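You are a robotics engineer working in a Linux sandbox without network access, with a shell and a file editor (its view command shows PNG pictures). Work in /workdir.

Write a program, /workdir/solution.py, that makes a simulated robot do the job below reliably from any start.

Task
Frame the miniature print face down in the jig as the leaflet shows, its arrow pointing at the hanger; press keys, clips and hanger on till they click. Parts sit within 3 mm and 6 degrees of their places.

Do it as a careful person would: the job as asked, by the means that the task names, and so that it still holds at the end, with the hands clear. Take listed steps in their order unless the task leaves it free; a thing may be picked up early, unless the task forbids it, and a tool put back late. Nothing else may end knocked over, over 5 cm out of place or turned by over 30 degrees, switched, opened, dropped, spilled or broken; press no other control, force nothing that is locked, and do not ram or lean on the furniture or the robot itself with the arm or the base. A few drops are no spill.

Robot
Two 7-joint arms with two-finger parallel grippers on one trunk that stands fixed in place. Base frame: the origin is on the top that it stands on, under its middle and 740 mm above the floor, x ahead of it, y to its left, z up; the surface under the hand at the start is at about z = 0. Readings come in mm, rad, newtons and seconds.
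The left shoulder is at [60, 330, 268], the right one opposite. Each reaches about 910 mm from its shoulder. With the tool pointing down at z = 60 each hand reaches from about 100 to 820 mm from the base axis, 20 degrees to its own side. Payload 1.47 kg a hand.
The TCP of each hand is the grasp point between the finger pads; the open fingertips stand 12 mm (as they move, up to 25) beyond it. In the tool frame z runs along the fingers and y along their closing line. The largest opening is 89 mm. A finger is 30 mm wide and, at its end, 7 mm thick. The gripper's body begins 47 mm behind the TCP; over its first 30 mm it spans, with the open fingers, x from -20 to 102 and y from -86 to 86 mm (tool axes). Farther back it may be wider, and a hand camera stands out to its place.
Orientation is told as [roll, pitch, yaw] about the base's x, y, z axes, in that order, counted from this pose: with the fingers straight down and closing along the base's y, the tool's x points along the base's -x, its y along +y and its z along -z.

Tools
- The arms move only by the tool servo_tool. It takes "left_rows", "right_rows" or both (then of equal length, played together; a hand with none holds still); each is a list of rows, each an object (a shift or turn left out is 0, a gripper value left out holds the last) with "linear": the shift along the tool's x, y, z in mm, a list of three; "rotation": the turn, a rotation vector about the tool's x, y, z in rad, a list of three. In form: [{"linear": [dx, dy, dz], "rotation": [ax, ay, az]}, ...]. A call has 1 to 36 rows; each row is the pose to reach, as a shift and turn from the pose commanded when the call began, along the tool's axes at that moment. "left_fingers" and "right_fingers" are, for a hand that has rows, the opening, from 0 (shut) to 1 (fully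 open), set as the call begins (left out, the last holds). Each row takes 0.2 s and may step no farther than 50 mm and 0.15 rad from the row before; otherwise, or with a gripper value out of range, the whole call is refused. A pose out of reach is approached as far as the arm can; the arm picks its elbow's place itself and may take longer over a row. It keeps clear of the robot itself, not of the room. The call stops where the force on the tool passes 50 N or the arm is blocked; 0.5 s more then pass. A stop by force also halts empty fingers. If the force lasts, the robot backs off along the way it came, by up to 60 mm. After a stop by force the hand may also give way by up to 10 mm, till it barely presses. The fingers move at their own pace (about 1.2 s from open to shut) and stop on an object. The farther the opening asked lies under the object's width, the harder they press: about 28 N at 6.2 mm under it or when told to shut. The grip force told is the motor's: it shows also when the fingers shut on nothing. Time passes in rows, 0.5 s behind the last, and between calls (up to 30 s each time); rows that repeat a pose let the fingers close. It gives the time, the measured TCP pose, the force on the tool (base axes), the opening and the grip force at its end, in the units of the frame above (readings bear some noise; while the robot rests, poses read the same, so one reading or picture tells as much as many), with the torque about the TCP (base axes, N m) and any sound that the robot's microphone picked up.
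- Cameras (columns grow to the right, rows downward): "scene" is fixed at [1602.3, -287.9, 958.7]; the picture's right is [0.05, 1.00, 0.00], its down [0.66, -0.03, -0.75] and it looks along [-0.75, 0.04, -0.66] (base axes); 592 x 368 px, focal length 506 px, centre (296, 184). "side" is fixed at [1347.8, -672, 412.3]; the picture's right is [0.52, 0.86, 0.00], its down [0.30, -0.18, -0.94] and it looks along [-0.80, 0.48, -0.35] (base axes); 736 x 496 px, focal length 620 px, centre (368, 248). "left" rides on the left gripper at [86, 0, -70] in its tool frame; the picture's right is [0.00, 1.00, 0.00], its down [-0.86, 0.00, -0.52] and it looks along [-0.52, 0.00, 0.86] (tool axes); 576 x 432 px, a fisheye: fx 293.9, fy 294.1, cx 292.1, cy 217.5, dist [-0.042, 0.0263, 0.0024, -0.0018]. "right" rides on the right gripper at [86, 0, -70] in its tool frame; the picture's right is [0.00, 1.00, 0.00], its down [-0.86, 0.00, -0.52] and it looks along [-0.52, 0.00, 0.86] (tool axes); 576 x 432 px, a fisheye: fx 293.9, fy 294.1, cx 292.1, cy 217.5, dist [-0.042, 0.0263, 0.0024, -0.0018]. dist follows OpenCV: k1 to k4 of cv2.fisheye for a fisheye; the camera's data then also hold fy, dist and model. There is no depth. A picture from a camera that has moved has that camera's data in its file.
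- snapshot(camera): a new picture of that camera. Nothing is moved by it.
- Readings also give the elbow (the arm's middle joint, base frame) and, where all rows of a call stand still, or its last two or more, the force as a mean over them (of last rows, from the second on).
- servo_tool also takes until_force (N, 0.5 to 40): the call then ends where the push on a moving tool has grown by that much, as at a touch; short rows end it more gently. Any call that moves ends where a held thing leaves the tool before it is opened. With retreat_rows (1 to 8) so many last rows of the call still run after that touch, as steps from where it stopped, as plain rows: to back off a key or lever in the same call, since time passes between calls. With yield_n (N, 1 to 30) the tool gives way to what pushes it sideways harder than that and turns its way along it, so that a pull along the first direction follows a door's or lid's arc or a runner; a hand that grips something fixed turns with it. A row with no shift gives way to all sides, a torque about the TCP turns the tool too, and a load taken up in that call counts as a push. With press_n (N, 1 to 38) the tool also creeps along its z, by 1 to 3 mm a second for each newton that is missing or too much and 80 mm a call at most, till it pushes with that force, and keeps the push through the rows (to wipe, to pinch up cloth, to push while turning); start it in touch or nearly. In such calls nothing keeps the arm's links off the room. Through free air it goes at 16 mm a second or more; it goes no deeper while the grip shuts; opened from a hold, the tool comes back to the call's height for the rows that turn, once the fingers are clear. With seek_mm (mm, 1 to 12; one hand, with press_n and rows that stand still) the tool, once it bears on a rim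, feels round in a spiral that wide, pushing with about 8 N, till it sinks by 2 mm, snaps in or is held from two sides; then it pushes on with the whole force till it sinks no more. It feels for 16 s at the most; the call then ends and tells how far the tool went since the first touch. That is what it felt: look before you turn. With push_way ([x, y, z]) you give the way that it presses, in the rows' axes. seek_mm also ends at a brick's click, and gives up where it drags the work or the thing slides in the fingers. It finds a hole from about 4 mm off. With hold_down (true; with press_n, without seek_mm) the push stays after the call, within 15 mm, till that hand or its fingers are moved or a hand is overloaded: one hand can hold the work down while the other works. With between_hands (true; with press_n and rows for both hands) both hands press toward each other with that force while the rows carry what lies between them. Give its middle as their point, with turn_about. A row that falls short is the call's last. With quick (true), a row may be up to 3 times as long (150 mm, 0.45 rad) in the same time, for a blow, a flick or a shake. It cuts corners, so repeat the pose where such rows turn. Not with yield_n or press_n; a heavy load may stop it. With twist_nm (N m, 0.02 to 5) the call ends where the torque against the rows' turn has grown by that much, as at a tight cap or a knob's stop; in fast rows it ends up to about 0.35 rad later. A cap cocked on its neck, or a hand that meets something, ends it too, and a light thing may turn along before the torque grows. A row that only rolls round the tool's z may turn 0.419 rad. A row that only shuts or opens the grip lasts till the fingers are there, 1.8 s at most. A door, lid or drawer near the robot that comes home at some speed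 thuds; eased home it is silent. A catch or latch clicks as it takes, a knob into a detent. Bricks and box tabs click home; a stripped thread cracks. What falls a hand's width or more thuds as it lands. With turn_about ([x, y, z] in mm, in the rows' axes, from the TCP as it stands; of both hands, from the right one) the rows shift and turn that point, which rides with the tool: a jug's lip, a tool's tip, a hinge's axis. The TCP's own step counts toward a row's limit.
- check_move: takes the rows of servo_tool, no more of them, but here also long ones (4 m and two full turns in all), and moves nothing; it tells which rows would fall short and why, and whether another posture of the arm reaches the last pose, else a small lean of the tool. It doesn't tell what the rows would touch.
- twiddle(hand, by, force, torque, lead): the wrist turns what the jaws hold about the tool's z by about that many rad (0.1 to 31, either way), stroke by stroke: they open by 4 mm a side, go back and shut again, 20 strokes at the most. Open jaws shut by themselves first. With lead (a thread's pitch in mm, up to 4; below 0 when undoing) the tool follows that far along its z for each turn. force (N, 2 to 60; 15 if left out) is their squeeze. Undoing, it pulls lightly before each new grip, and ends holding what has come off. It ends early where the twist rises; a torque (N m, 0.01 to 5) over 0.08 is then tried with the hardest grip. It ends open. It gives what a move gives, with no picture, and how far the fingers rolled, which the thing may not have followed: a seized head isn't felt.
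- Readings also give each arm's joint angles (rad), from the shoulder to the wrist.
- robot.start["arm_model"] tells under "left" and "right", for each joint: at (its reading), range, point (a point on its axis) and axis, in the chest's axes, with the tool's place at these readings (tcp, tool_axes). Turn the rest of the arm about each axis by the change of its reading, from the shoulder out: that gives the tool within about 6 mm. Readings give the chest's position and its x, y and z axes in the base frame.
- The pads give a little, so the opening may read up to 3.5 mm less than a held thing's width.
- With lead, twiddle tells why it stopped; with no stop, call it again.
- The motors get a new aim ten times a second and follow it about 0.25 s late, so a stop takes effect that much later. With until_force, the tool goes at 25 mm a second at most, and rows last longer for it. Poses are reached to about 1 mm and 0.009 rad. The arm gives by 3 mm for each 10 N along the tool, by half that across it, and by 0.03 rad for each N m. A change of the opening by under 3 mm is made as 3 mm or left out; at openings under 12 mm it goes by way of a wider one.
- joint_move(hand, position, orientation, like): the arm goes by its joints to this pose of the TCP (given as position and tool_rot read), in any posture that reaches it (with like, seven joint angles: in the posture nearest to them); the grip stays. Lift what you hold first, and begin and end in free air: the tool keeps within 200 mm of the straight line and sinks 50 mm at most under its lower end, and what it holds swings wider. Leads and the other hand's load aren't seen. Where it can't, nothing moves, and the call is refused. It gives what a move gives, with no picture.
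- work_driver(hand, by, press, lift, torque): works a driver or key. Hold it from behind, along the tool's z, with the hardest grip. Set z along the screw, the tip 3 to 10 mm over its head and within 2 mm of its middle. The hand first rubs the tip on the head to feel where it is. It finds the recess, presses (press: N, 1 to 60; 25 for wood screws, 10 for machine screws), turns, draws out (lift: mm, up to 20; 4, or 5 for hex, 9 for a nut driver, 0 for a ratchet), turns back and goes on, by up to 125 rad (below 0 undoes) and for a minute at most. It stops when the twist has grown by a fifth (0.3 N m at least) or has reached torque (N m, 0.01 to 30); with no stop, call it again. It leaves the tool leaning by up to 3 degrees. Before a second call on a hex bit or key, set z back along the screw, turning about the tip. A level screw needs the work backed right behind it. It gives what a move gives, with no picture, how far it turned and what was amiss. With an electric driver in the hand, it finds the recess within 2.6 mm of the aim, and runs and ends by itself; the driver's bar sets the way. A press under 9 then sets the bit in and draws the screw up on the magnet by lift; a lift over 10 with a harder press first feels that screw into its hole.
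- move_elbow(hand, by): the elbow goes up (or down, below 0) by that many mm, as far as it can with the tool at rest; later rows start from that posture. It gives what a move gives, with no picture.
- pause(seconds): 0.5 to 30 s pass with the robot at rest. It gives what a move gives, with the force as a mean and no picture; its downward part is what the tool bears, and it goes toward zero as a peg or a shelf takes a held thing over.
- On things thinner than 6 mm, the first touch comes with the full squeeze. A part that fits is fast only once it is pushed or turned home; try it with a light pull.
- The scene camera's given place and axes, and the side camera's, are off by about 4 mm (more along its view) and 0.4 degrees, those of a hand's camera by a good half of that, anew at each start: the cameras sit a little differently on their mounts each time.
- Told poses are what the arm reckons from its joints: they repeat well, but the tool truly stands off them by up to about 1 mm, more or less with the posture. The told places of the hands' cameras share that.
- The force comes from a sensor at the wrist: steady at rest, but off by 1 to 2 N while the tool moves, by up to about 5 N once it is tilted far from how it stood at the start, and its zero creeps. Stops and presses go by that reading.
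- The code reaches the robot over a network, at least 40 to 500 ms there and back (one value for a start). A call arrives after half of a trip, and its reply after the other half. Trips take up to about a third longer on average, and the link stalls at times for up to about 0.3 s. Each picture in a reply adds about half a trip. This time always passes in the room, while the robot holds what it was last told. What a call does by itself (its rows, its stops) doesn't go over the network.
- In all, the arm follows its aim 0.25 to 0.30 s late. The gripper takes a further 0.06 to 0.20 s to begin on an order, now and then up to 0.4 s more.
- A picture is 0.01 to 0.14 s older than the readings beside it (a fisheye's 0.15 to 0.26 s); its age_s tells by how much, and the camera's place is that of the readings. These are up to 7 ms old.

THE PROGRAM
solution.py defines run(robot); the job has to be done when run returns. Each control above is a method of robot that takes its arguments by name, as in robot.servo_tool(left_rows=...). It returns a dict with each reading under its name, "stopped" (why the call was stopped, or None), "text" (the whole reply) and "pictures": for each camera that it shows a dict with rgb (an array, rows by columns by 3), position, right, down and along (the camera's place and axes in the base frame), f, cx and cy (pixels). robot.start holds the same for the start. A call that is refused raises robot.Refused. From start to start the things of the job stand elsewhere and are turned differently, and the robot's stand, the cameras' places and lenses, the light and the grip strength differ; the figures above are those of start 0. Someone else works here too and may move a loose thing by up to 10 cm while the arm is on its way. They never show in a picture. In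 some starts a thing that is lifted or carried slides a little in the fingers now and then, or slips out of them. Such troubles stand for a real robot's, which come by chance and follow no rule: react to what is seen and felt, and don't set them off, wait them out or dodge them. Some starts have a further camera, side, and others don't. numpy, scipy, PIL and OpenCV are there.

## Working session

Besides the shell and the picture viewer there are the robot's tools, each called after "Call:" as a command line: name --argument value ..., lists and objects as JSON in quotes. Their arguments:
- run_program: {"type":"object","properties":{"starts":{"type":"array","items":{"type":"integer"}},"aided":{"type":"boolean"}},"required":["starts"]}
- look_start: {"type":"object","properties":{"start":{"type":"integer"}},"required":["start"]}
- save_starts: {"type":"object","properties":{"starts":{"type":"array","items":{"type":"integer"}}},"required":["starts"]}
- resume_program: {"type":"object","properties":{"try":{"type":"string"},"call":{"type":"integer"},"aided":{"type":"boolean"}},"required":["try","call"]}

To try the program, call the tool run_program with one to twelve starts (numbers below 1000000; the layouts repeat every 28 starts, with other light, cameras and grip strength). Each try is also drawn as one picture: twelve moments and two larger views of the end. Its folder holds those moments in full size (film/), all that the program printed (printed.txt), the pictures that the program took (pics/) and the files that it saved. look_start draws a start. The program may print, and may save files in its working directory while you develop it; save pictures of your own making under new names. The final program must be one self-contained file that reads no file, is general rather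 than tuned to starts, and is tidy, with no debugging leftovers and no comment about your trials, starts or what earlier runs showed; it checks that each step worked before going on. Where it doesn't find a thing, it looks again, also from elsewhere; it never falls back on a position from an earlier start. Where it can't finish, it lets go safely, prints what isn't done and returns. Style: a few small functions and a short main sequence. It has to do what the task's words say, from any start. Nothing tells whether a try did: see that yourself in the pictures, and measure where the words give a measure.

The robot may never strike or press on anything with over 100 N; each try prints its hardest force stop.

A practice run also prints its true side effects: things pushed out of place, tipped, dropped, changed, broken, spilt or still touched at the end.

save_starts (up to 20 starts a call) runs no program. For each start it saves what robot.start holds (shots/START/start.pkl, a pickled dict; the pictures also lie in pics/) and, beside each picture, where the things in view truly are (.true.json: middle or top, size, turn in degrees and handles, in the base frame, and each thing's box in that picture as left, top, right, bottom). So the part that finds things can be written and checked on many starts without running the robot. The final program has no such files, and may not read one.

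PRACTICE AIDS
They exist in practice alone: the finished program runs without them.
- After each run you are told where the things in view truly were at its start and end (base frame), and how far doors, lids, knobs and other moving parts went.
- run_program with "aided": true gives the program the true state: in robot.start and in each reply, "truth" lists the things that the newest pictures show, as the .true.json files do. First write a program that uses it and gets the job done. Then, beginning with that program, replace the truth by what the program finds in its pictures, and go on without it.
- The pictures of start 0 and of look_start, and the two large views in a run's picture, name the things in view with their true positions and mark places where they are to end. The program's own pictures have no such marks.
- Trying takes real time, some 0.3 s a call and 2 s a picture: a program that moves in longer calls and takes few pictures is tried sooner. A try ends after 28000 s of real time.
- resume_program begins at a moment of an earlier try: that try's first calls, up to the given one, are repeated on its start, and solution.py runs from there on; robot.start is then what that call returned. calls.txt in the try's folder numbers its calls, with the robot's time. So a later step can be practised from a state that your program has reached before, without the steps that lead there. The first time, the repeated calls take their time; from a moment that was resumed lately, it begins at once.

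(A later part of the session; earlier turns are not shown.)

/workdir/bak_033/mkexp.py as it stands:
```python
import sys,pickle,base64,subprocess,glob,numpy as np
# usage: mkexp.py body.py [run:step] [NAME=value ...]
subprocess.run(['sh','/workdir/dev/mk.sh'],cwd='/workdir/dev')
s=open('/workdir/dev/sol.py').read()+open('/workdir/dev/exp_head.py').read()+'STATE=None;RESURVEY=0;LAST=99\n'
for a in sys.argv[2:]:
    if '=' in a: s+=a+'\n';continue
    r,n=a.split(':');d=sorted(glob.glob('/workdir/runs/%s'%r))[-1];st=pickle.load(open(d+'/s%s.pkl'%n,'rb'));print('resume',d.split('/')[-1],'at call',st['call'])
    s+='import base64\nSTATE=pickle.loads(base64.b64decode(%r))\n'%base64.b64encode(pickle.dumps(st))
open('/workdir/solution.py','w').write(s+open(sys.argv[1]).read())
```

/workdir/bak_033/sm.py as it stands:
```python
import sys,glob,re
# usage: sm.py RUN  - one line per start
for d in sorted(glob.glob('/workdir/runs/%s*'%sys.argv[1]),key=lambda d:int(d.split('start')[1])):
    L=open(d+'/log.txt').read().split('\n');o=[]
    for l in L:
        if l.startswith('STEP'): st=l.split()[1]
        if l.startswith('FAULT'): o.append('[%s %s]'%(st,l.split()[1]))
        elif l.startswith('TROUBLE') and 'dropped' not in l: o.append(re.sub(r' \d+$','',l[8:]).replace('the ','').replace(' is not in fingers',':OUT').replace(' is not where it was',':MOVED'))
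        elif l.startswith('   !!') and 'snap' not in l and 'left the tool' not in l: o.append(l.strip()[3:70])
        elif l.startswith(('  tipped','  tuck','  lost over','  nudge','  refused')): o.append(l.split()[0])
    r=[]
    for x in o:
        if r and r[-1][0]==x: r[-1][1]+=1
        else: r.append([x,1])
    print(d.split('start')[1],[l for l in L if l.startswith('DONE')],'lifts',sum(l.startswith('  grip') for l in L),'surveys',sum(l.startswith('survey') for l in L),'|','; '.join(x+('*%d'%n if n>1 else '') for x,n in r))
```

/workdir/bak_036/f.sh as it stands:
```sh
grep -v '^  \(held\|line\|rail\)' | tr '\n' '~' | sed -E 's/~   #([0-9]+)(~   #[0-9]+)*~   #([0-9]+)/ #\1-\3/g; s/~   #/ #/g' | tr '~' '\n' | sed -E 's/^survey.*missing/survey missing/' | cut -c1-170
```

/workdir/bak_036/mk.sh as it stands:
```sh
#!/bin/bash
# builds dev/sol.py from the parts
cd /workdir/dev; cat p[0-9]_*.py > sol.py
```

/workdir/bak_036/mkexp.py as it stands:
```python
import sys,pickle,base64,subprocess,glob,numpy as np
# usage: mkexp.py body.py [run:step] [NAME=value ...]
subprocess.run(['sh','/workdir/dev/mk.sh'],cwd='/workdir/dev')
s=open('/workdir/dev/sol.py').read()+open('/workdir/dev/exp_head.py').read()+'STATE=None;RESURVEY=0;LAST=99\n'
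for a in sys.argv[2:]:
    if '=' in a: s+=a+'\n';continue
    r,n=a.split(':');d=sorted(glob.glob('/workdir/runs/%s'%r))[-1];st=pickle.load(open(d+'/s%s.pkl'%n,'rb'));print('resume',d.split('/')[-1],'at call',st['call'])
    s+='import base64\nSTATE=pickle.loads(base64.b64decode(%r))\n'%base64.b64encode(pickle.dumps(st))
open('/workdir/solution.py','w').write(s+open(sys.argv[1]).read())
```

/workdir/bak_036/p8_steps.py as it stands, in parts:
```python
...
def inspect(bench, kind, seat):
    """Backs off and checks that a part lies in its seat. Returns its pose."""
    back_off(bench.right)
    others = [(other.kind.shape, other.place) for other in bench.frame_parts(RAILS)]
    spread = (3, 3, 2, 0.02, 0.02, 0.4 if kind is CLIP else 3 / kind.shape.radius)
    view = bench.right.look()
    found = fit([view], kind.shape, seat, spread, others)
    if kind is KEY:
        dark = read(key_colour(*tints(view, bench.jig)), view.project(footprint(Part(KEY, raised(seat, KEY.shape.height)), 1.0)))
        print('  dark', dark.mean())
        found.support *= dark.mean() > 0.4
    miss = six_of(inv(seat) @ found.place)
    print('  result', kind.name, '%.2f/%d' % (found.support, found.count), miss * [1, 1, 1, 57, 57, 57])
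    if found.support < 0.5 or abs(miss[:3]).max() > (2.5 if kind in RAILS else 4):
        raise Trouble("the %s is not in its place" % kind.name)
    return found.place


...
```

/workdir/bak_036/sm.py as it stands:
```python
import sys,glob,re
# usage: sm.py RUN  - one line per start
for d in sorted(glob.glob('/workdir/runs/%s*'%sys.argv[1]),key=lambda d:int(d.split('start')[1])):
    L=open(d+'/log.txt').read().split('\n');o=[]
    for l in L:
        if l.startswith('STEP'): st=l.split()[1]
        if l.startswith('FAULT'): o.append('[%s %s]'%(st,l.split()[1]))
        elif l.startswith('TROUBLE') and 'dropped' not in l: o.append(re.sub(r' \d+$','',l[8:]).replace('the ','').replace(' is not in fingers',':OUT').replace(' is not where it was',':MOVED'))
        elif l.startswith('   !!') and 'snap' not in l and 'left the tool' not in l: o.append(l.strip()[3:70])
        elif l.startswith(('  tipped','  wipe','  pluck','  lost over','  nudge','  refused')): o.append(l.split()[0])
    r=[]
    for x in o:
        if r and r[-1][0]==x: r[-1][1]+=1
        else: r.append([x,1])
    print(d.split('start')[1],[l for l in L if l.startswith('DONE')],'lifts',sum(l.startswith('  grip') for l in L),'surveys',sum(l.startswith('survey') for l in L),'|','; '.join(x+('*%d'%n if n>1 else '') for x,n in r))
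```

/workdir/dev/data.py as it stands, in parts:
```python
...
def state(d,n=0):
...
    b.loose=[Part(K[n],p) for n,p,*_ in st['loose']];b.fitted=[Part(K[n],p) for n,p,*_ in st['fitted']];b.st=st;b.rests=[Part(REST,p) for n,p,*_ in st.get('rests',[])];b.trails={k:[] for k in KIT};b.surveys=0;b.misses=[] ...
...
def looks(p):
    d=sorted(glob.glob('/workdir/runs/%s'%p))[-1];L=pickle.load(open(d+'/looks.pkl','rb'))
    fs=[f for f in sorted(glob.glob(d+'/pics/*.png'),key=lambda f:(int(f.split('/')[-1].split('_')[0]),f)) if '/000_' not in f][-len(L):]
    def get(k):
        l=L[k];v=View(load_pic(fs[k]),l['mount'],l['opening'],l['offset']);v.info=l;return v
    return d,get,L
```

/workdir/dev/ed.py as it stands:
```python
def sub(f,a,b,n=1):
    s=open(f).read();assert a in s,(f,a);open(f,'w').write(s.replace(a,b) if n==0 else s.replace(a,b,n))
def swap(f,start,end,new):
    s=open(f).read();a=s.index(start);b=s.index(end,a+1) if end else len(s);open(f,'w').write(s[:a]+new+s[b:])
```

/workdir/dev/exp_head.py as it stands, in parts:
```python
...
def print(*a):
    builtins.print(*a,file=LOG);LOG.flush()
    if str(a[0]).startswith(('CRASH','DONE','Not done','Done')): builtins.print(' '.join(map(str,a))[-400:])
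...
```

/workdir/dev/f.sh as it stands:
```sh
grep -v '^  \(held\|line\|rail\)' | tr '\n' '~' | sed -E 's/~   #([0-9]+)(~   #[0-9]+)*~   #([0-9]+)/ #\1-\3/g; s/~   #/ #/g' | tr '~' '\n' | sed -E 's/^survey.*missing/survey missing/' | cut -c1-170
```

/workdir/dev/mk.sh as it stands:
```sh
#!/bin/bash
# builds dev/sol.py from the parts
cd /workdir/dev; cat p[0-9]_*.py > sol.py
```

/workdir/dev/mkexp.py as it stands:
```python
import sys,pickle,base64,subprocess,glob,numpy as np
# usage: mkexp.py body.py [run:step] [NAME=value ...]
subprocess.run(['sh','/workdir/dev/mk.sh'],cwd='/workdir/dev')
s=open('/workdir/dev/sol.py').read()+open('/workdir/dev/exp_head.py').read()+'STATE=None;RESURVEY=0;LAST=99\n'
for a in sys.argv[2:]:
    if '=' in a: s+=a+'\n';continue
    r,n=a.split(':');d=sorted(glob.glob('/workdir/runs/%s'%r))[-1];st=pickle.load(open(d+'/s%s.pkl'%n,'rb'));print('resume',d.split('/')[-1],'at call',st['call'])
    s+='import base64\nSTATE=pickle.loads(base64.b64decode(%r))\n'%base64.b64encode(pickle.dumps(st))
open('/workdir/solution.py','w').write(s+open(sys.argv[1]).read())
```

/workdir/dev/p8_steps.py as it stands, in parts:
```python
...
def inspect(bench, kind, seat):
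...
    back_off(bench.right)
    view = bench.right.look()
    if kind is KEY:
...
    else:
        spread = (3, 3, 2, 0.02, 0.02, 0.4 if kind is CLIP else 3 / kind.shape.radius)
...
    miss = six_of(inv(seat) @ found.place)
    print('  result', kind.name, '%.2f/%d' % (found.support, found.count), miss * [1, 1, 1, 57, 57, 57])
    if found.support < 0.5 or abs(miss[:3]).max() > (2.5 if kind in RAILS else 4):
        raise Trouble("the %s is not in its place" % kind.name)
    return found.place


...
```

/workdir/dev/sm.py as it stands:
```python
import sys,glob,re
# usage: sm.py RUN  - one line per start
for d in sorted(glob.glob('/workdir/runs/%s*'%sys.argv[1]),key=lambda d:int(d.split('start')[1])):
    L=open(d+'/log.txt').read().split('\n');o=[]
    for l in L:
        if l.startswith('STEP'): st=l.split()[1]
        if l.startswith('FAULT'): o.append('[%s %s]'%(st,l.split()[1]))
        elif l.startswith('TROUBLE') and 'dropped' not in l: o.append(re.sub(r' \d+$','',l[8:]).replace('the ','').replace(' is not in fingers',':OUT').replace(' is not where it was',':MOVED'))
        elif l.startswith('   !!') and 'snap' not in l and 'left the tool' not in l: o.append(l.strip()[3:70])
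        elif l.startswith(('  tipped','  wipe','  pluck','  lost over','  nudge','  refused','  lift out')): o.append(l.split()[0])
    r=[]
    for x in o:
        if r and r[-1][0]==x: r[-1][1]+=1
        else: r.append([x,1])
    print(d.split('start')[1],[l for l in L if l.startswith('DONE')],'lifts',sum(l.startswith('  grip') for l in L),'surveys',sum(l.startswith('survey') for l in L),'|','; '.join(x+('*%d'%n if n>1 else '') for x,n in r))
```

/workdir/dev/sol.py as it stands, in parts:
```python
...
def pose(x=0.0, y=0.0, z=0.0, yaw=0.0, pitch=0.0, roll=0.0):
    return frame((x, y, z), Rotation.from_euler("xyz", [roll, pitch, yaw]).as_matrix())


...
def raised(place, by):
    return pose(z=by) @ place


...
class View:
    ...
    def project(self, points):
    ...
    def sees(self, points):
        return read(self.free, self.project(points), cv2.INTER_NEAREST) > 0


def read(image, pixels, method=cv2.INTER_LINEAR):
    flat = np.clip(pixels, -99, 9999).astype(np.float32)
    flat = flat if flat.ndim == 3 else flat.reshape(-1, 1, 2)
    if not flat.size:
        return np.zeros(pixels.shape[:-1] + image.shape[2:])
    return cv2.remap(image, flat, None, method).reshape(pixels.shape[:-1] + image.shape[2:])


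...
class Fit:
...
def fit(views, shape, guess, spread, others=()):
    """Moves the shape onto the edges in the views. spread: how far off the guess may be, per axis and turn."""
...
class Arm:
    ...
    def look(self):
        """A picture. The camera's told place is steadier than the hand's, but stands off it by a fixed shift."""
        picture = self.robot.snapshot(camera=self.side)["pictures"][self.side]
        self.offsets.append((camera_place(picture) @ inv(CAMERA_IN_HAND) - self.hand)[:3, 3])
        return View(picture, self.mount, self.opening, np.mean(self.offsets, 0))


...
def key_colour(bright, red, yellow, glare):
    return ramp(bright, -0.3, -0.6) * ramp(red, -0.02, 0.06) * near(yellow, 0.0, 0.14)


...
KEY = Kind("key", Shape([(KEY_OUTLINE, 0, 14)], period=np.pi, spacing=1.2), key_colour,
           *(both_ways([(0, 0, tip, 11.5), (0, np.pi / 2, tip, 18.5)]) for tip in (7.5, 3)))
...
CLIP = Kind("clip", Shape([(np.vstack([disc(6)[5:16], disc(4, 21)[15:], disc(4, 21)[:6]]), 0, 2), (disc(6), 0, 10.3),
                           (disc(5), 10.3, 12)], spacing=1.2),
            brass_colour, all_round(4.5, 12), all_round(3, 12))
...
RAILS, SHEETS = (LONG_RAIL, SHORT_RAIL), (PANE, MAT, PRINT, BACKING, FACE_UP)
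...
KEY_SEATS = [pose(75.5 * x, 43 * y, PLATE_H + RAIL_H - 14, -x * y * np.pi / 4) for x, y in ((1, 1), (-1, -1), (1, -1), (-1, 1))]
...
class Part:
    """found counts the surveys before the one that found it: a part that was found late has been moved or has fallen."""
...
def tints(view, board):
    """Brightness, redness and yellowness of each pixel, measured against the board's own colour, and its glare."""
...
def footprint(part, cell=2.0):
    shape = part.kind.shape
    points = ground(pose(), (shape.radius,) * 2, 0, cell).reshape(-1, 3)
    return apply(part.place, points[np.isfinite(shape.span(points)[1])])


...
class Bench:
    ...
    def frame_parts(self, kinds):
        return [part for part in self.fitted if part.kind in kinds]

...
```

```bash
cd /workdir; python3 dev/sm.py 039 | cut -c1-600; cat runs/039*/log.txt | grep -v "^  line\|^  held\|^  press\|^  down\|^  grip\|^  jig\|^  spot" | sed 's/^survey.*missing/survey missing/' | cut -c1-130 | sh dev/f.sh | head -50
```

```text
55 ['DONE 9 []'] lifts 9 surveys 5 | lift; a key was on its head; refused; tipped*2
STEP 8 pane call 442
  top [-0.03  0.26 -0.4 ]
  top [-1.93  0.26 -0.6 ]
  top [ 0.67 -0.44 -0.6 ] #0
  dark 0.6559861
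  result key 0.60/70 [ 0.75  0.91  1.92  0.26  0.54 -0.51]
  lift out long rail #1
  pick long rail support 0.81 [-0.52  0.37  0.31  0.  ] cost 0.0 tilt 0.0 width 30 twist -0.014 #2
  put down [ 88. 156.] 0.7208440798932916
TROUBLE a key was on its head 490 #3-13
gone ['pane']
survey missing [] #14
  pick key support 0.73 [0.13 0.33 0.11 0.04] cost 15.8 tilt 0.0 width 11 twist 0.164 #15
  put down [ 19. 195.] -0.4850819577957317 #16-25
gone ['pane']
survey missing [] #26
  pick fallen key support 0.61 [-0.02  0.3   0.15  0.01] cost 12.8 tilt 0.0 width 11 twist -0.002 #27
  put down [163. 228.] -0.9582960761636361 #28-37
gone ['pane']
survey missing [] #38
  pick fallen key support 0.88 [ 0.11  0.26  0.01 -0.  ] cost 0.9 tilt 0.0 width 18 twist 0.047 #39
  refused 2 [ 0.6   0.28  0.09  1.84 -0.03  1.02 -2.83] [ 1.14  0.6   0.    1.65 -0.94  1.61  2.36]
  tipped [446.   25.7  33.8] [ 1.14  0.87 -0.02  1.6  -0.94  1.46  2.53] 17.23611267641934 #40-49
gone ['pane'] #50-52
  examine 3 [452.28  17.52   9.  ] [9.] fallen key 0.66/0.72 [452.33  17.72   9.62] tilt 0.06
survey missing [] #53
  pick fallen key support 0.68 [-0.4   0.03  0.01 -0.01] cost 0.8 tilt 0.0 width 18 twist 0.028 #54
  tipped [441.8  29.7  33.8] [ 1.15  0.87 -0.02  1.6  -0.95  1.46  2.53] 18.109259808795457 #55-64
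gone ['pane'] #65-67
  examine 3 [450.17  19.76   9.  ] [9.] key 0.89/0.89 [450.22  19.52   9.04] tilt 0.00
survey missing [] #68
  pick long rail support 0.91 [-0.05 -0.09  0.07 -0.  ] cost 0.0 tilt 0.0 width 30 twist 0.026 #69-72
  lower 0 0.9 0.03437454450838828 [0.17 0.71] #73
  result long rail 0.87/339 [-0.72 -0.59  1.08 -0.12  0.24 -0.08]
STEP 5 key call 767 #74
  pick key support 0.81 [-0.13 -0.19  0.03 -0.01] cost 0.0 tilt 0.0 width 11 twist 0.169 #75-77
STEP 6 key call 788 #78
  pick key support 0.80 [ 0.17 -0.28 -0.06  0.  ] cost 0.0 tilt 0.0 width 11 twist 0.017 #79-81
STEP 108 pane call 807
  top [ 0.37 -0.04  0.6 ]
   !! ['heard: snap']
STEP 208 pane call 816
  top [0.8  0.37 0.5 ]
   !! ['heard: snap']
STEP 308 pane call 825
  top [-0.16 -0.22  0.5 ]
   !! ['heard: snap']
STEP 408 pane call 834
  top [ 0.41 -0.03  0.5 ]
   !! ['heard: snap']
```

```bash
cd /workdir/dev; python3 - <<'E'
from ed import *
sub('p8_steps.py','''    others = [(other.kind.shape, other.place) for other in bench.frame_parts(RAILS)]
    spread = (3, 3, 2, 0.02, 0.02, 0.4 if kind is CLIP else 3 / kind.shape.radius)
    view = bench.right.look()
    found = fit([view], kind.shape, seat, spread, others)
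    if kind is KEY:
        dark = read(key_colour(*tints(view, bench.board)), view.project(footprint(Part(KEY, raised(seat, KEY.shape.height)), 1.0)))
        print('  dark', dark.mean())
        found.support *= dark.mean() > 0.4
''','''    view = bench.right.look()
    if kind is KEY:
        dark = read(key_colour(*tints(view, bench.board)), view.project(footprint(Part(KEY, raised(seat, KEY.shape.height)), 1.0)))
        found = Fit(seat, dark.mean() + 0.15)
    else:
        spread = (3, 3, 2, 0.02, 0.02, 0.4 if kind is CLIP else 3 / kind.shape.radius)
        found = fit([view], kind.shape, seat, spread, [(rail.kind.shape, rail.place) for rail in bench.frame_parts(RAILS)])
''')
sub('p8_steps.py','"""Backs off and checks that a part lies in its seat. Returns its pose."""','"""Backs off and checks that a part lies in its seat: a key by its colour, as its pocket has the same edges. Returns its pose."""')
E
sh mk.sh; cat > t5.py <<'E'
from data import *
for f in sorted(glob.glob('/workdir/runs/035*'))+sorted(glob.glob('/workdir/runs/037*')):
    d,get,L=looks(f.split('/')[-1]);b=state(d,4);log=open(d+'/log.txt').read().split('\n');last=0;at={}
    for l in log:
        if l.startswith('   #'): last=int(l[4:])
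        if l.startswith('STEP'): at.setdefault(int(l.split()[1]),last)
    o=[]
    for k in (at[4],at.get(9,at[4])):
        v=get(k);r=[]
        for s in KEY_SEATS:
            P=footprint(Part(KEY,raised(b.jig@s,14)),1.)
            if v.sees(P).all(): r.append(read(key_colour(*tints(v,b.board)),v.project(P)).mean())
        o.append(np.array(r))
    print(f[-11:],*o)
E
python3 t5.py
```

```text
035_start28 [0.   0.09 0.   0.  ] [0.9  0.82]Traceback (most recent call last):
  File "/workdir/dev/t5.py", line 3, in <module>
    d,get,L=looks(f.split('/')[-1]);b=state(d,4);log=open(d+'/log.txt').read().split('\n');last=0;at={}
                                      ~~~~~^^^^^
  File "/workdir/dev/data.py", line 16, in state
    st=pickle.load(open(d+'/s%d.pkl'%n,'rb'));b=Bench.__new__(Bench);b.jig=st['jig'];b.board=st.get('board',b.jig@pose(16))
                   ~~~~^^^^^^^^^^^^^^^^^^^^^
FileNotFoundError: [Errno 2] No such file or directory: '/workdir/runs/035_start29/s4.pkl'
```

```bash
cd /workdir/dev; sed -i "s/^    d,get,L=looks/    if not glob.glob(f+'\/s4.pkl'): continue\n    d,get,L=looks/" t5.py; python3 t5.py; python3 mkexp.py e_steps.py FAULTS=21
```

```text
035_start28 [0.   0.09 0.   0.  ] [0.9  0.82]
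035_start30 [0.   0.24 0.02 0.  ] [0.91]
035_start31 [0. 0. 0. 0.] [0.94 0.9 ]
035_start32 [0.   0.06 0.   0.  ] [0.91 0.83]
035_start33 [0.   0.03 0.   0.  ] [0.9  0.97]
035_start34 [0.   0.05 0.   0.  ] [0.95 0.9 ]
035_start35 [0.   0.27 0.03 0.  ] [0.95 0.86]
035_start36 [0.   0.14 0.02 0.  ] [0.94 0.87]
035_start37 [0.   0.15 0.   0.  ] [0.95 0.88]
035_start39 [0.   0.1  0.01 0.  ] [0.89 0.95]
035_start47 [0.   0.11 0.   0.  ] [0.91 0.9 ]
037_start52 [0.   0.02 0.   0.  ] [0.   0.02 0.   0.  ]
037_start53 [0.   0.19 0.03 0.  ] [0.   0.19 0.03 0.  ]
037_start54 [0.   0.   0.   0.16] [0.   0.   0.   0.16]
037_start55 [0.   0.08 0.   0.  ] [0.   0.08 0.   0.  ]
037_start56 [0.   0.02 0.   0.  ] [0.   0.02 0.   0.  ]
037_start57 [0.   0.   0.   0.14] [0.   0.   0.   0.14]
```

```bash
cd /workdir/dev; python3 - <<'E'
from ed import *
sub('p8_steps.py','Fit(seat, dark.mean() + 0.15)','Fit(seat, float(dark.mean() > 0.42))')
E
python3 mkexp.py e_steps.py FAULTS=21; cp -r /workdir/dev /workdir/bak_040
```

```text
(no output)
```

Call:
run_program --starts '[58,59,60,61,62,63,64,65,66,67]'

```text
start 58: the program ran to its end; ended at 3918 s after 1943 calls; force stops 0; side effects: none; picture: runs/040_start58/film.png
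truly, at the start (base frame, mm): short frame rail middle [738.0, -546.0, 21.0], turned 37.0 degrees; long frame rail middle [786.0, -417.0, 21.0], turned -34.0 degrees; short frame rail middle [259.0, -9.0, 21.0], turned 48.0 degrees; long frame rail middle [405.0, -55.0, 21.0], turned 135.0 degrees; clear pane middle [580.0, -424.0, 18.0], turned 135.0 degrees; window mat middle [647.0, -491.0, 18.0], turned 135.0 degrees; miniature print middle [368.0, -212.0, 18.0], turned 135.0 degrees; backing board middle [301.0, -145.0, 23.0], turned 135.0 degrees; butterfly key middle [763.0, -283.0, 16.0], turned 120.0 degrees; butterfly key middle [893.0, -413.0, 16.0], turned 57.0 degrees; butterfly key middle [477.0, -63.0, 16.0], turned -63.0 degrees; butterfly key middle [369.0, -92.0, 16.0], turned -38.0 degrees; brass clip middle [667.0, -316.0, 15.0], turned 62.0 degrees; brass clip middle [660.0, -391.0, 15.0], turned -134.0 degrees; brass clip middle [602.0, -96.0, 15.0], turned -136.0 degrees; brass clip middle [522.0, -127.0, 15.0], turned -45.0 degrees
truly, at the end (base frame, mm): short frame rail middle [478.0, -313.0, 35.0], turned -45.0 degrees; long frame rail middle [501.0, -233.0, 35.0], turned -135.0 degrees; short frame rail middle [582.0, -209.0, 35.0], turned 135.0 degrees; long frame rail middle [560.0, -290.0, 35.0], turned 45.0 degrees; clear pane middle [531.0, -261.0, 28.0], turned -45.0 degrees; window mat middle [530.0, -261.0, 30.0], turned -45.0 degrees; miniature print middle [529.0, -261.0, 32.0], turned -45.0 degrees; backing board middle [529.0, -261.0, 39.0], turned 135.0 degrees; butterfly key middle [507.0, -345.0, 34.0], turned -45.0 degrees; butterfly key middle [446.0, -284.0, 34.0], turned 45.0 degrees; butterfly key middle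 [554.0, -177.0, 34.0], turned 135.0 degrees; butterfly key middle [615.0, -238.0, 34.0], turned 44.0 degrees; brass clip middle [506.0, -238.0, 47.0], turned -136.0 degrees; brass clip middle [577.0, -214.0, 47.0], turned 134.0 degrees; brass clip middle [555.0, -285.0, 47.0], turned 45.0 degrees; brass clip middle [483.0, -308.0, 47.0], turned -45.0 degrees
DONE 17 []

start 59: the program ran to its end; ended at 2795 s after 1529 calls; force stops 0; side effects: none; picture: runs/040_start59/film.png
truly, at the start (base frame, mm): short frame rail middle [763.0, -536.0, 21.0], turned -66.0 degrees; long frame rail middle [737.0, -387.0, 21.0], turned 135.0 degrees; short frame rail middle [216.0, -62.0, 21.0], turned 62.0 degrees; long frame rail middle [405.0, -55.0, 21.0], turned 135.0 degrees; clear pane middle [580.0, -424.0, 18.0], turned 135.0 degrees; window mat middle [647.0, -491.0, 18.0], turned 135.0 degrees; miniature print middle [368.0, -212.0, 18.0], turned 135.0 degrees; backing board middle [327.0, -167.0, 24.0], turned -162.0 degrees; butterfly key middle [683.0, -566.0, 16.0], turned 84.0 degrees; butterfly key middle [876.0, -437.0, 16.0], turned 97.0 degrees; butterfly key middle [460.0, 2.0, 16.0], turned 19.0 degrees; butterfly key middle [670.0, -181.0, 16.0], turned -9.0 degrees; brass clip middle [693.0, -407.0, 15.0], turned -178.0 degrees; brass clip middle [799.0, -342.0, 15.0], turned -84.0 degrees; brass clip middle [392.0, -111.0, 15.0], turned -89.0 degrees; brass clip middle [440.0, 80.0, 15.0], turned -137.0 degrees
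truly, at the end (base frame, mm): short frame rail middle [478.0, -313.0, 35.0], turned -45.0 degrees; long frame rail middle [501.0, -233.0, 35.0], turned -135.0 degrees; short frame rail middle [582.0, -209.0, 35.0], turned 135.0 degrees; long frame rail middle [559.0, -290.0, 35.0], turned 45.0 degrees; clear pane middle [531.0, -261.0, 28.0], turned -45.0 degrees; window mat middle [530.0, -261.0, 30.0], turned -45.0 degrees; miniature print middle [530.0, -262.0, 32.0], turned -45.0 degrees; backing board middle [529.0, -261.0, 39.0], turned 135.0 degrees; butterfly key middle [615.0, -238.0, 34.0], turned 45.0 degrees; butterfly key middle [446.0, -284.0, 34.0], turned 45.0 degrees; butterfly key middle [507.0, -345.0, 34.0], turned -46.0 degrees; butterfly key middle [554.0, -177.0, 34.0], turned 134.0 degrees; brass clip middle [555.0, -285.0, 47.0], turned 45.0 degrees; brass clip middle [483.0, -308.0, 47.0], turned -45.0 degrees; brass clip middle [506.0, -237.0, 47.0], turned -135.0 degrees; brass clip middle [577.0, -214.0, 47.0], turned 135.0 degrees
DONE 17 []

start 60: the program ran to its end; ended at 1174 s after 720 calls; force stops 0; side effects: none; picture: runs/040_start60/film.png
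truly, at the start (base frame, mm): short frame rail middle [719.0, -572.0, 21.0], turned -14.0 degrees; long frame rail middle [737.0, -387.0, 21.0], turned 135.0 degrees; short frame rail middle [239.0, -97.0, 21.0], turned -135.0 degrees; long frame rail middle [320.0, 13.0, 21.0], turned -43.0 degrees; clear pane middle [580.0, -424.0, 18.0], turned 135.0 degrees; window mat middle [647.0, -491.0, 18.0], turned 135.0 degrees; miniature print middle [368.0, -212.0, 18.0], turned 135.0 degrees; backing board middle [341.0, -149.0, 23.0], turned 69.0 degrees; butterfly key middle [815.0, -309.0, 16.0], turned -124.0 degrees; butterfly key middle [803.0, -503.0, 16.0], turned 111.0 degrees; butterfly key middle [582.0, -73.0, 16.0], turned 175.0 degrees; butterfly key middle [602.0, -139.0, 16.0], turned -9.0 degrees; brass clip middle [851.0, -344.0, 15.0], turned -1.0 degrees; brass clip middle [635.0, -310.0, 15.0], turned 137.0 degrees; brass clip middle [491.0, -147.0, 15.0], turned 160.0 degrees; brass clip middle [465.0, -34.0, 15.0], turned 110.0 degrees
truly, at the end (base frame, mm): short frame rail middle [478.0, -313.0, 35.0], turned -45.0 degrees; long frame rail middle [501.0, -233.0, 35.0], turned -135.0 degrees; short frame rail middle [582.0, -210.0, 35.0], turned 135.0 degrees; long frame rail middle [559.0, -290.0, 35.0], turned 45.0 degrees; clear pane middle [587.0, -342.0, 21.0], turned 135.0 degrees; window mat middle [647.0, -491.0, 18.0], turned 135.0 degrees; miniature print middle [368.0, -212.0, 18.0], turned 135.0 degrees; backing board middle [341.0, -148.0, 23.0], turned 69.0 degrees; butterfly key middle [614.0, -238.0, 34.0], turned -135.0 degrees; butterfly key middle [446.0, -285.0, 34.0], turned 45.0 degrees; butterfly key middle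 [553.0, -178.0, 34.0], turned 135.0 degrees; butterfly key middle [507.0, -346.0, 34.0], turned 136.0 degrees; brass clip middle [851.0, -344.0, 15.0], turned -1.0 degrees; brass clip middle [636.0, -310.0, 15.0], turned 137.0 degrees; brass clip middle [491.0, -147.0, 15.0], turned 161.0 degrees; brass clip middle [465.0, -34.0, 15.0], turned 110.0 degrees
Not done the pane can't be got at
DONE 8 []

start 61: the program ran to its end; ended at 1882 s after 1135 calls; force stops 0; side effects: none; picture: runs/040_start61/film.png
truly, at the start (base frame, mm): short frame rail middle [745.0, -571.0, 21.0], turned 161.0 degrees; long frame rail middle [737.0, -387.0, 21.0], turned 135.0 degrees; short frame rail middle [243.0, -104.0, 21.0], turned 32.0 degrees; long frame rail middle [405.0, -55.0, 21.0], turned 135.0 degrees; clear pane middle [580.0, -424.0, 18.0], turned 135.0 degrees; window mat middle [647.0, -491.0, 18.0], turned 135.0 degrees; miniature print middle [368.0, -212.0, 18.0], turned 135.0 degrees; backing board middle [318.0, -166.0, 23.0], turned -11.0 degrees; butterfly key middle [530.0, -106.0, 16.0], turned 143.0 degrees; butterfly key middle [743.0, -331.0, 16.0], turned 53.0 degrees; butterfly key middle [646.0, -122.0, 16.0], turned 162.0 degrees; butterfly key middle [664.0, -203.0, 16.0], turned -159.0 degrees; brass clip middle [679.0, -156.0, 15.0], turned 20.0 degrees; brass clip middle [796.0, -316.0, 15.0], turned 112.0 degrees; brass clip middle [471.0, -30.0, 15.0], turned 12.0 degrees; brass clip middle [437.0, 8.0, 15.0], turned -127.0 degrees
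truly, at the end (base frame, mm): short frame rail middle [478.0, -313.0, 35.0], turned -45.0 degrees; long frame rail middle [502.0, -233.0, 35.0], turned -135.0 degrees; short frame rail middle [582.0, -209.0, 35.0], turned 135.0 degrees; long frame rail middle [559.0, -290.0, 35.0], turned 45.0 degrees; clear pane middle [531.0, -261.0, 28.0], turned 135.0 degrees; window mat middle [531.0, -262.0, 30.0], turned -45.0 degrees; miniature print middle [482.0, -188.0, 23.0], turned -41.0 degrees; backing board middle [353.0, -43.0, 19.0], turned -11.0 degrees; butterfly key middle [507.0, -345.0, 34.0], turned -46.0 degrees; butterfly key middle [447.0, -284.0, 34.0], turned 45.0 degrees; butterfly key middle [614.0, -238.0, 34.0], turned 45.0 degrees; butterfly key middle [554.0, -177.0, 34.0], turned 136.0 degrees; brass clip middle [679.0, -156.0, 15.0], turned 20.0 degrees; brass clip middle [796.0, -316.0, 15.0], turned 112.0 degrees; brass clip middle [471.0, -30.0, 15.0], turned 12.0 degrees; brass clip middle [437.0, 8.0, 15.0], turned -127.0 degrees
Not done the face-up print can't be got at
DONE 10 []

start 62: the program ran to its end; ended at 2796 s after 1501 calls; force stops 0; side effects: none; picture: runs/040_start62/film.png
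truly, at the start (base frame, mm): short frame rail middle [689.0, -537.0, 21.0], turned -132.0 degrees; long frame rail middle [715.0, -397.0, 21.0], turned 119.0 degrees; short frame rail middle [255.0, -21.0, 21.0], turned 125.0 degrees; long frame rail middle [405.0, -55.0, 21.0], turned 135.0 degrees; clear pane middle [580.0, -424.0, 18.0], turned 135.0 degrees; window mat middle [647.0, -491.0, 18.0], turned 135.0 degrees; miniature print middle [368.0, -212.0, 18.0], turned 135.0 degrees; backing board middle [381.0, -187.0, 25.0], turned 132.0 degrees; butterfly key middle [694.0, -281.0, 16.0], turned -62.0 degrees; butterfly key middle [595.0, -109.0, 16.0], turned 151.0 degrees; butterfly key middle [499.0, -20.0, 16.0], turned -47.0 degrees; butterfly key middle [217.0, -81.0, 16.0], turned 117.0 degrees; brass clip middle [749.0, -568.0, 15.0], turned -108.0 degrees; brass clip middle [879.0, -382.0, 15.0], turned 48.0 degrees; brass clip middle [464.0, 4.0, 15.0], turned 135.0 degrees; brass clip middle [332.0, 47.0, 15.0], turned 129.0 degrees
truly, at the end (base frame, mm): short frame rail middle [478.0, -313.0, 35.0], turned -45.0 degrees; long frame rail middle [501.0, -233.0, 35.0], turned -135.0 degrees; short frame rail middle [582.0, -210.0, 35.0], turned 135.0 degrees; long frame rail middle [559.0, -290.0, 35.0], turned 45.0 degrees; clear pane middle [531.0, -261.0, 28.0], turned -45.0 degrees; window mat middle [539.0, -273.0, 42.0], turned 126.0 degrees; miniature print middle [367.0, -212.0, 18.0], turned 136.0 degrees; backing board middle [381.0, -187.0, 25.0], turned 132.0 degrees; butterfly key middle [507.0, -345.0, 34.0], turned 135.0 degrees; butterfly key middle [615.0, -238.0, 34.0], turned 45.0 degrees; butterfly key middle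 [553.0, -178.0, 34.0], turned 135.0 degrees; butterfly key middle [446.0, -285.0, 34.0], turned 45.0 degrees; brass clip middle [749.0, -568.0, 15.0], turned -108.0 degrees; brass clip middle [879.0, -382.0, 15.0], turned 48.0 degrees; brass clip middle [464.0, 4.0, 15.0], turned 135.0 degrees; brass clip middle [332.0, 47.0, 15.0], turned 129.0 degrees
Not done the mat can't be got at
DONE 9 []

start 63: the program ran to its end; ended at 2258 s after 1361 calls; force stops 0; side effects: none; picture: runs/040_start63/film.png
truly, at the start (base frame, mm): short frame rail middle [663.0, -592.0, 21.0], turned -135.0 degrees; long frame rail middle [702.0, -422.0, 21.0], turned 135.0 degrees; short frame rail middle [153.0, -115.0, 21.0], turned 107.0 degrees; long frame rail middle [369.0, -90.0, 21.0], turned 135.0 degrees; clear pane middle [545.0, -459.0, 18.0], turned 135.0 degrees; window mat middle [612.0, -527.0, 18.0], turned 135.0 degrees; miniature print middle [334.0, -248.0, 18.0], turned 137.0 degrees; backing board middle [292.0, -195.0, 21.0], turned 146.0 degrees; butterfly key middle [639.0, -430.0, 16.0], turned -5.0 degrees; butterfly key middle [606.0, -338.0, 16.0], turned -101.0 degrees; butterfly key middle [528.0, -87.0, 16.0], turned 150.0 degrees; butterfly key middle [561.0, -120.0, 16.0], turned -101.0 degrees; brass clip middle [807.0, -441.0, 15.0], turned 39.0 degrees; brass clip middle [874.0, -421.0, 15.0], turned -110.0 degrees; brass clip middle [485.0, -70.0, 15.0], turned 165.0 degrees; brass clip middle [294.0, 10.0, 15.0], turned 71.0 degrees
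truly, at the end (base frame, mm): short frame rail middle [443.0, -349.0, 35.0], turned -45.0 degrees; long frame rail middle [524.0, -326.0, 35.0], turned 45.0 degrees; short frame rail middle [547.0, -245.0, 35.0], turned 135.0 degrees; long frame rail middle [466.0, -268.0, 35.0], turned -135.0 degrees; clear pane middle [495.0, -297.0, 28.0], turned -45.0 degrees; window mat middle [494.0, -297.0, 30.0], turned -45.0 degrees; miniature print middle [495.0, -297.0, 32.0], turned -45.0 degrees; backing board middle [494.0, -297.0, 39.0], turned 135.0 degrees; butterfly key middle [472.0, -381.0, 34.0], turned -47.0 degrees; butterfly key middle [518.0, -213.0, 34.0], turned 136.0 degrees; butterfly key middle [411.0, -320.0, 34.0], turned 45.0 degrees; butterfly key middle [579.0, -274.0, 34.0], turned -134.0 degrees; brass clip middle [542.0, -250.0, 47.0], turned 136.0 degrees; brass clip middle [448.0, -344.0, 47.0], turned -45.0 degrees; brass clip middle [471.0, -273.0, 47.0], turned -135.0 degrees; brass clip middle [519.0, -321.0, 47.0], turned 45.0 degrees
DONE 17 []

start 64: the program ran to its end; ended at 2524 s after 1503 calls; force stops 0; side effects: none; picture: runs/040_start64/film.png
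truly, at the start (base frame, mm): short frame rail middle [749.0, -546.0, 21.0], turned 110.0 degrees; long frame rail middle [857.0, -447.0, 21.0], turned -159.0 degrees; short frame rail middle [229.0, -62.0, 21.0], turned 94.0 degrees; long frame rail middle [405.0, -55.0, 21.0], turned 135.0 degrees; clear pane middle [580.0, -424.0, 18.0], turned 135.0 degrees; window mat middle [647.0, -491.0, 18.0], turned 135.0 degrees; miniature print middle [368.0, -212.0, 18.0], turned 135.0 degrees; backing board middle [389.0, 111.0, 21.0], turned 131.0 degrees; butterfly key middle [648.0, -189.0, 16.0], turned -22.0 degrees; butterfly key middle [691.0, -167.0, 16.0], turned -7.0 degrees; butterfly key middle [594.0, -133.0, 16.0], turned 118.0 degrees; butterfly key middle [474.0, -39.0, 16.0], turned 68.0 degrees; brass clip middle [686.0, -297.0, 15.0], turned 133.0 degrees; brass clip middle [809.0, -366.0, 15.0], turned 154.0 degrees; brass clip middle [384.0, -103.0, 15.0], turned -160.0 degrees; brass clip middle [290.0, 7.0, 15.0], turned 61.0 degrees
truly, at the end (base frame, mm): short frame rail middle [478.0, -313.0, 35.0], turned -45.0 degrees; long frame rail middle [501.0, -233.0, 35.0], turned -135.0 degrees; short frame rail middle [582.0, -210.0, 35.0], turned 135.0 degrees; long frame rail middle [559.0, -290.0, 35.0], turned 45.0 degrees; clear pane middle [531.0, -261.0, 28.0], turned 135.0 degrees; window mat middle [530.0, -261.0, 30.0], turned -45.0 degrees; miniature print middle [530.0, -262.0, 32.0], turned -45.0 degrees; backing board middle [495.0, -97.0, 13.0], turned -41.0 degrees; butterfly key middle [614.0, -238.0, 34.0], turned -134.0 degrees; butterfly key middle [507.0, -345.0, 34.0], turned -44.0 degrees; butterfly key middle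 [446.0, -285.0, 34.0], turned 45.0 degrees; butterfly key middle [553.0, -178.0, 34.0], turned -45.0 degrees; brass clip middle [595.0, -99.0, 15.0], turned 134.0 degrees; brass clip middle [809.0, -366.0, 15.0], turned 154.0 degrees; brass clip middle [384.0, -103.0, 15.0], turned -160.0 degrees; brass clip middle [290.0, 7.0, 15.0], turned 61.0 degrees
Not done the backing's top end can't be told
DONE 11 []

start 65: the program ran to its end; ended at 6421 s after 3267 calls; force stops 0; side effects: none; picture: runs/040_start65/film.png
truly, at the start (base frame, mm): short frame rail middle [698.0, -557.0, 21.0], turned -135.0 degrees; long frame rail middle [763.0, -306.0, 21.0], turned -135.0 degrees; short frame rail middle [224.0, -65.0, 21.0], turned -163.0 degrees; long frame rail middle [405.0, -55.0, 21.0], turned 135.0 degrees; clear pane middle [580.0, -424.0, 18.0], turned 135.0 degrees; window mat middle [647.0, -491.0, 18.0], turned 135.0 degrees; miniature print middle [368.0, -212.0, 18.0], turned 135.0 degrees; backing board middle [381.0, -167.0, 25.0], turned -161.0 degrees; butterfly key middle [840.0, -473.0, 16.0], turned -131.0 degrees; butterfly key middle [818.0, -388.0, 16.0], turned -131.0 degrees; butterfly key middle [623.0, -157.0, 16.0], turned -160.0 degrees; butterfly key middle [267.0, -147.0, 16.0], turned 149.0 degrees; brass clip middle [690.0, -222.0, 15.0], turned -67.0 degrees; brass clip middle [684.0, -274.0, 15.0], turned -154.0 degrees; brass clip middle [501.0, -134.0, 15.0], turned 88.0 degrees; brass clip middle [480.0, -53.0, 15.0], turned 131.0 degrees
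truly, at the end (base frame, mm): short frame rail middle [478.0, -313.0, 35.0], turned -45.0 degrees; long frame rail middle [502.0, -232.0, 35.0], turned -135.0 degrees; short frame rail middle [582.0, -209.0, 35.0], turned 135.0 degrees; long frame rail middle [560.0, -290.0, 35.0], turned 45.0 degrees; clear pane middle [531.0, -261.0, 28.0], turned -45.0 degrees; window mat middle [530.0, -261.0, 30.0], turned -45.0 degrees; miniature print middle [529.0, -261.0, 32.0], turned -45.0 degrees; backing board middle [529.0, -261.0, 39.0], turned 135.0 degrees; butterfly key middle [615.0, -238.0, 34.0], turned -135.0 degrees; butterfly key middle [507.0, -345.0, 34.0], turned 136.0 degrees; butterfly key middle [554.0, -177.0, 34.0], turned 136.0 degrees; butterfly key middle [446.0, -284.0, 34.0], turned -135.0 degrees; brass clip middle [483.0, -308.0, 47.0], turned -46.0 degrees; brass clip middle [555.0, -285.0, 47.0], turned 47.0 degrees; brass clip middle [578.0, -214.0, 47.0], turned 136.0 degrees; brass clip middle [507.0, -237.0, 47.0], turned -134.0 degrees
DONE 17 []

start 66: the program ran to its end; ended at 2366 s after 1357 calls; force stops 0; side effects: none; picture: runs/040_start66/film.png
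truly, at the start (base frame, mm): short frame rail middle [663.0, -592.0, 21.0], turned -135.0 degrees; long frame rail middle [719.0, -463.0, 21.0], turned 129.0 degrees; short frame rail middle [203.0, -133.0, 21.0], turned -135.0 degrees; long frame rail middle [534.0, -124.0, 21.0], turned -43.0 degrees; clear pane middle [545.0, -459.0, 18.0], turned 135.0 degrees; window mat middle [612.0, -527.0, 18.0], turned 135.0 degrees; miniature print middle [332.0, -247.0, 18.0], turned 135.0 degrees; backing board middle [361.0, -56.0, 15.0], turned 127.0 degrees; butterfly key middle [438.0, -196.0, 16.0], turned -42.0 degrees; butterfly key middle [662.0, -213.0, 16.0], turned -149.0 degrees; butterfly key middle [678.0, -258.0, 16.0], turned 26.0 degrees; butterfly key middle [290.0, 11.0, 16.0], turned -21.0 degrees; brass clip middle [877.0, -428.0, 15.0], turned -53.0 degrees; brass clip middle [700.0, -315.0, 15.0], turned 134.0 degrees; brass clip middle [369.0, -155.0, 15.0], turned -158.0 degrees; brass clip middle [435.0, -131.0, 15.0], turned -179.0 degrees
truly, at the end (base frame, mm): short frame rail middle [443.0, -349.0, 35.0], turned -45.0 degrees; long frame rail middle [466.0, -268.0, 35.0], turned -135.0 degrees; short frame rail middle [547.0, -245.0, 35.0], turned 135.0 degrees; long frame rail middle [524.0, -326.0, 35.0], turned 45.0 degrees; clear pane middle [495.0, -297.0, 28.0], turned -45.0 degrees; window mat middle [494.0, -297.0, 30.0], turned -45.0 degrees; miniature print middle [494.0, -297.0, 32.0], turned -45.0 degrees; backing board middle [494.0, -297.0, 39.0], turned 135.0 degrees; butterfly key middle [519.0, -213.0, 34.0], turned 135.0 degrees; butterfly key middle [579.0, -274.0, 34.0], turned -135.0 degrees; butterfly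 key middle [472.0, -381.0, 34.0], turned -45.0 degrees; butterfly key middle [411.0, -320.0, 34.0], turned -135.0 degrees; brass clip middle [471.0, -273.0, 47.0], turned -135.0 degrees; brass clip middle [519.0, -321.0, 47.0], turned 45.0 degrees; brass clip middle [448.0, -344.0, 47.0], turned -45.0 degrees; brass clip middle [542.0, -250.0, 47.0], turned 134.0 degrees
DONE 17 []

start 67: the program ran to its end; ended at 2028 s after 1268 calls; force stops 0; side effects: none; picture: runs/040_start67/film.png
truly, at the start (base frame, mm): short frame rail middle [751.0, -561.0, 21.0], turned 131.0 degrees; long frame rail middle [737.0, -387.0, 21.0], turned 135.0 degrees; short frame rail middle [239.0, -97.0, 21.0], turned -135.0 degrees; long frame rail middle [371.0, -28.0, 21.0], turned -39.0 degrees; clear pane middle [580.0, -424.0, 18.0], turned 135.0 degrees; window mat middle [647.0, -491.0, 18.0], turned 135.0 degrees; miniature print middle [368.0, -212.0, 20.0], turned 135.0 degrees; backing board middle [340.0, -185.0, 23.0], turned 31.0 degrees; butterfly key middle [667.0, -213.0, 16.0], turned -139.0 degrees; butterfly key middle [658.0, -298.0, 16.0], turned -11.0 degrees; butterfly key middle [613.0, -114.0, 16.0], turned 6.0 degrees; butterfly key middle [288.0, -23.0, 16.0], turned 103.0 degrees; brass clip middle [618.0, -338.0, 15.0], turned 89.0 degrees; brass clip middle [715.0, -246.0, 15.0], turned 5.0 degrees; brass clip middle [515.0, -38.0, 15.0], turned -102.0 degrees; brass clip middle [483.0, 7.0, 15.0], turned 16.0 degrees
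truly, at the end (base frame, mm): short frame rail middle [478.0, -313.0, 35.0], turned -45.0 degrees; long frame rail middle [502.0, -233.0, 35.0], turned -135.0 degrees; short frame rail middle [582.0, -210.0, 35.0], turned 135.0 degrees; long frame rail middle [560.0, -290.0, 35.0], turned 45.0 degrees; clear pane middle [531.0, -261.0, 28.0], turned -45.0 degrees; window mat middle [530.0, -261.0, 30.0], turned 135.0 degrees; miniature print middle [530.0, -262.0, 32.0], turned -45.0 degrees; backing board middle [529.0, -262.0, 39.0], turned 135.0 degrees; butterfly key middle [446.0, -284.0, 34.0], turned -135.0 degrees; butterfly key middle [554.0, -177.0, 34.0], turned 135.0 degrees; butterfly key middle [507.0, -345.0, 34.0], turned -45.0 degrees; butterfly key middle [615.0, -238.0, 34.0], turned 45.0 degrees; brass clip middle [578.0, -214.0, 47.0], turned 135.0 degrees; brass clip middle [483.0, -308.0, 47.0], turned -44.0 degrees; brass clip middle [506.0, -237.0, 47.0], turned -134.0 degrees; brass clip middle [555.0, -285.0, 47.0], turned 45.0 degrees
DONE 17 []
```

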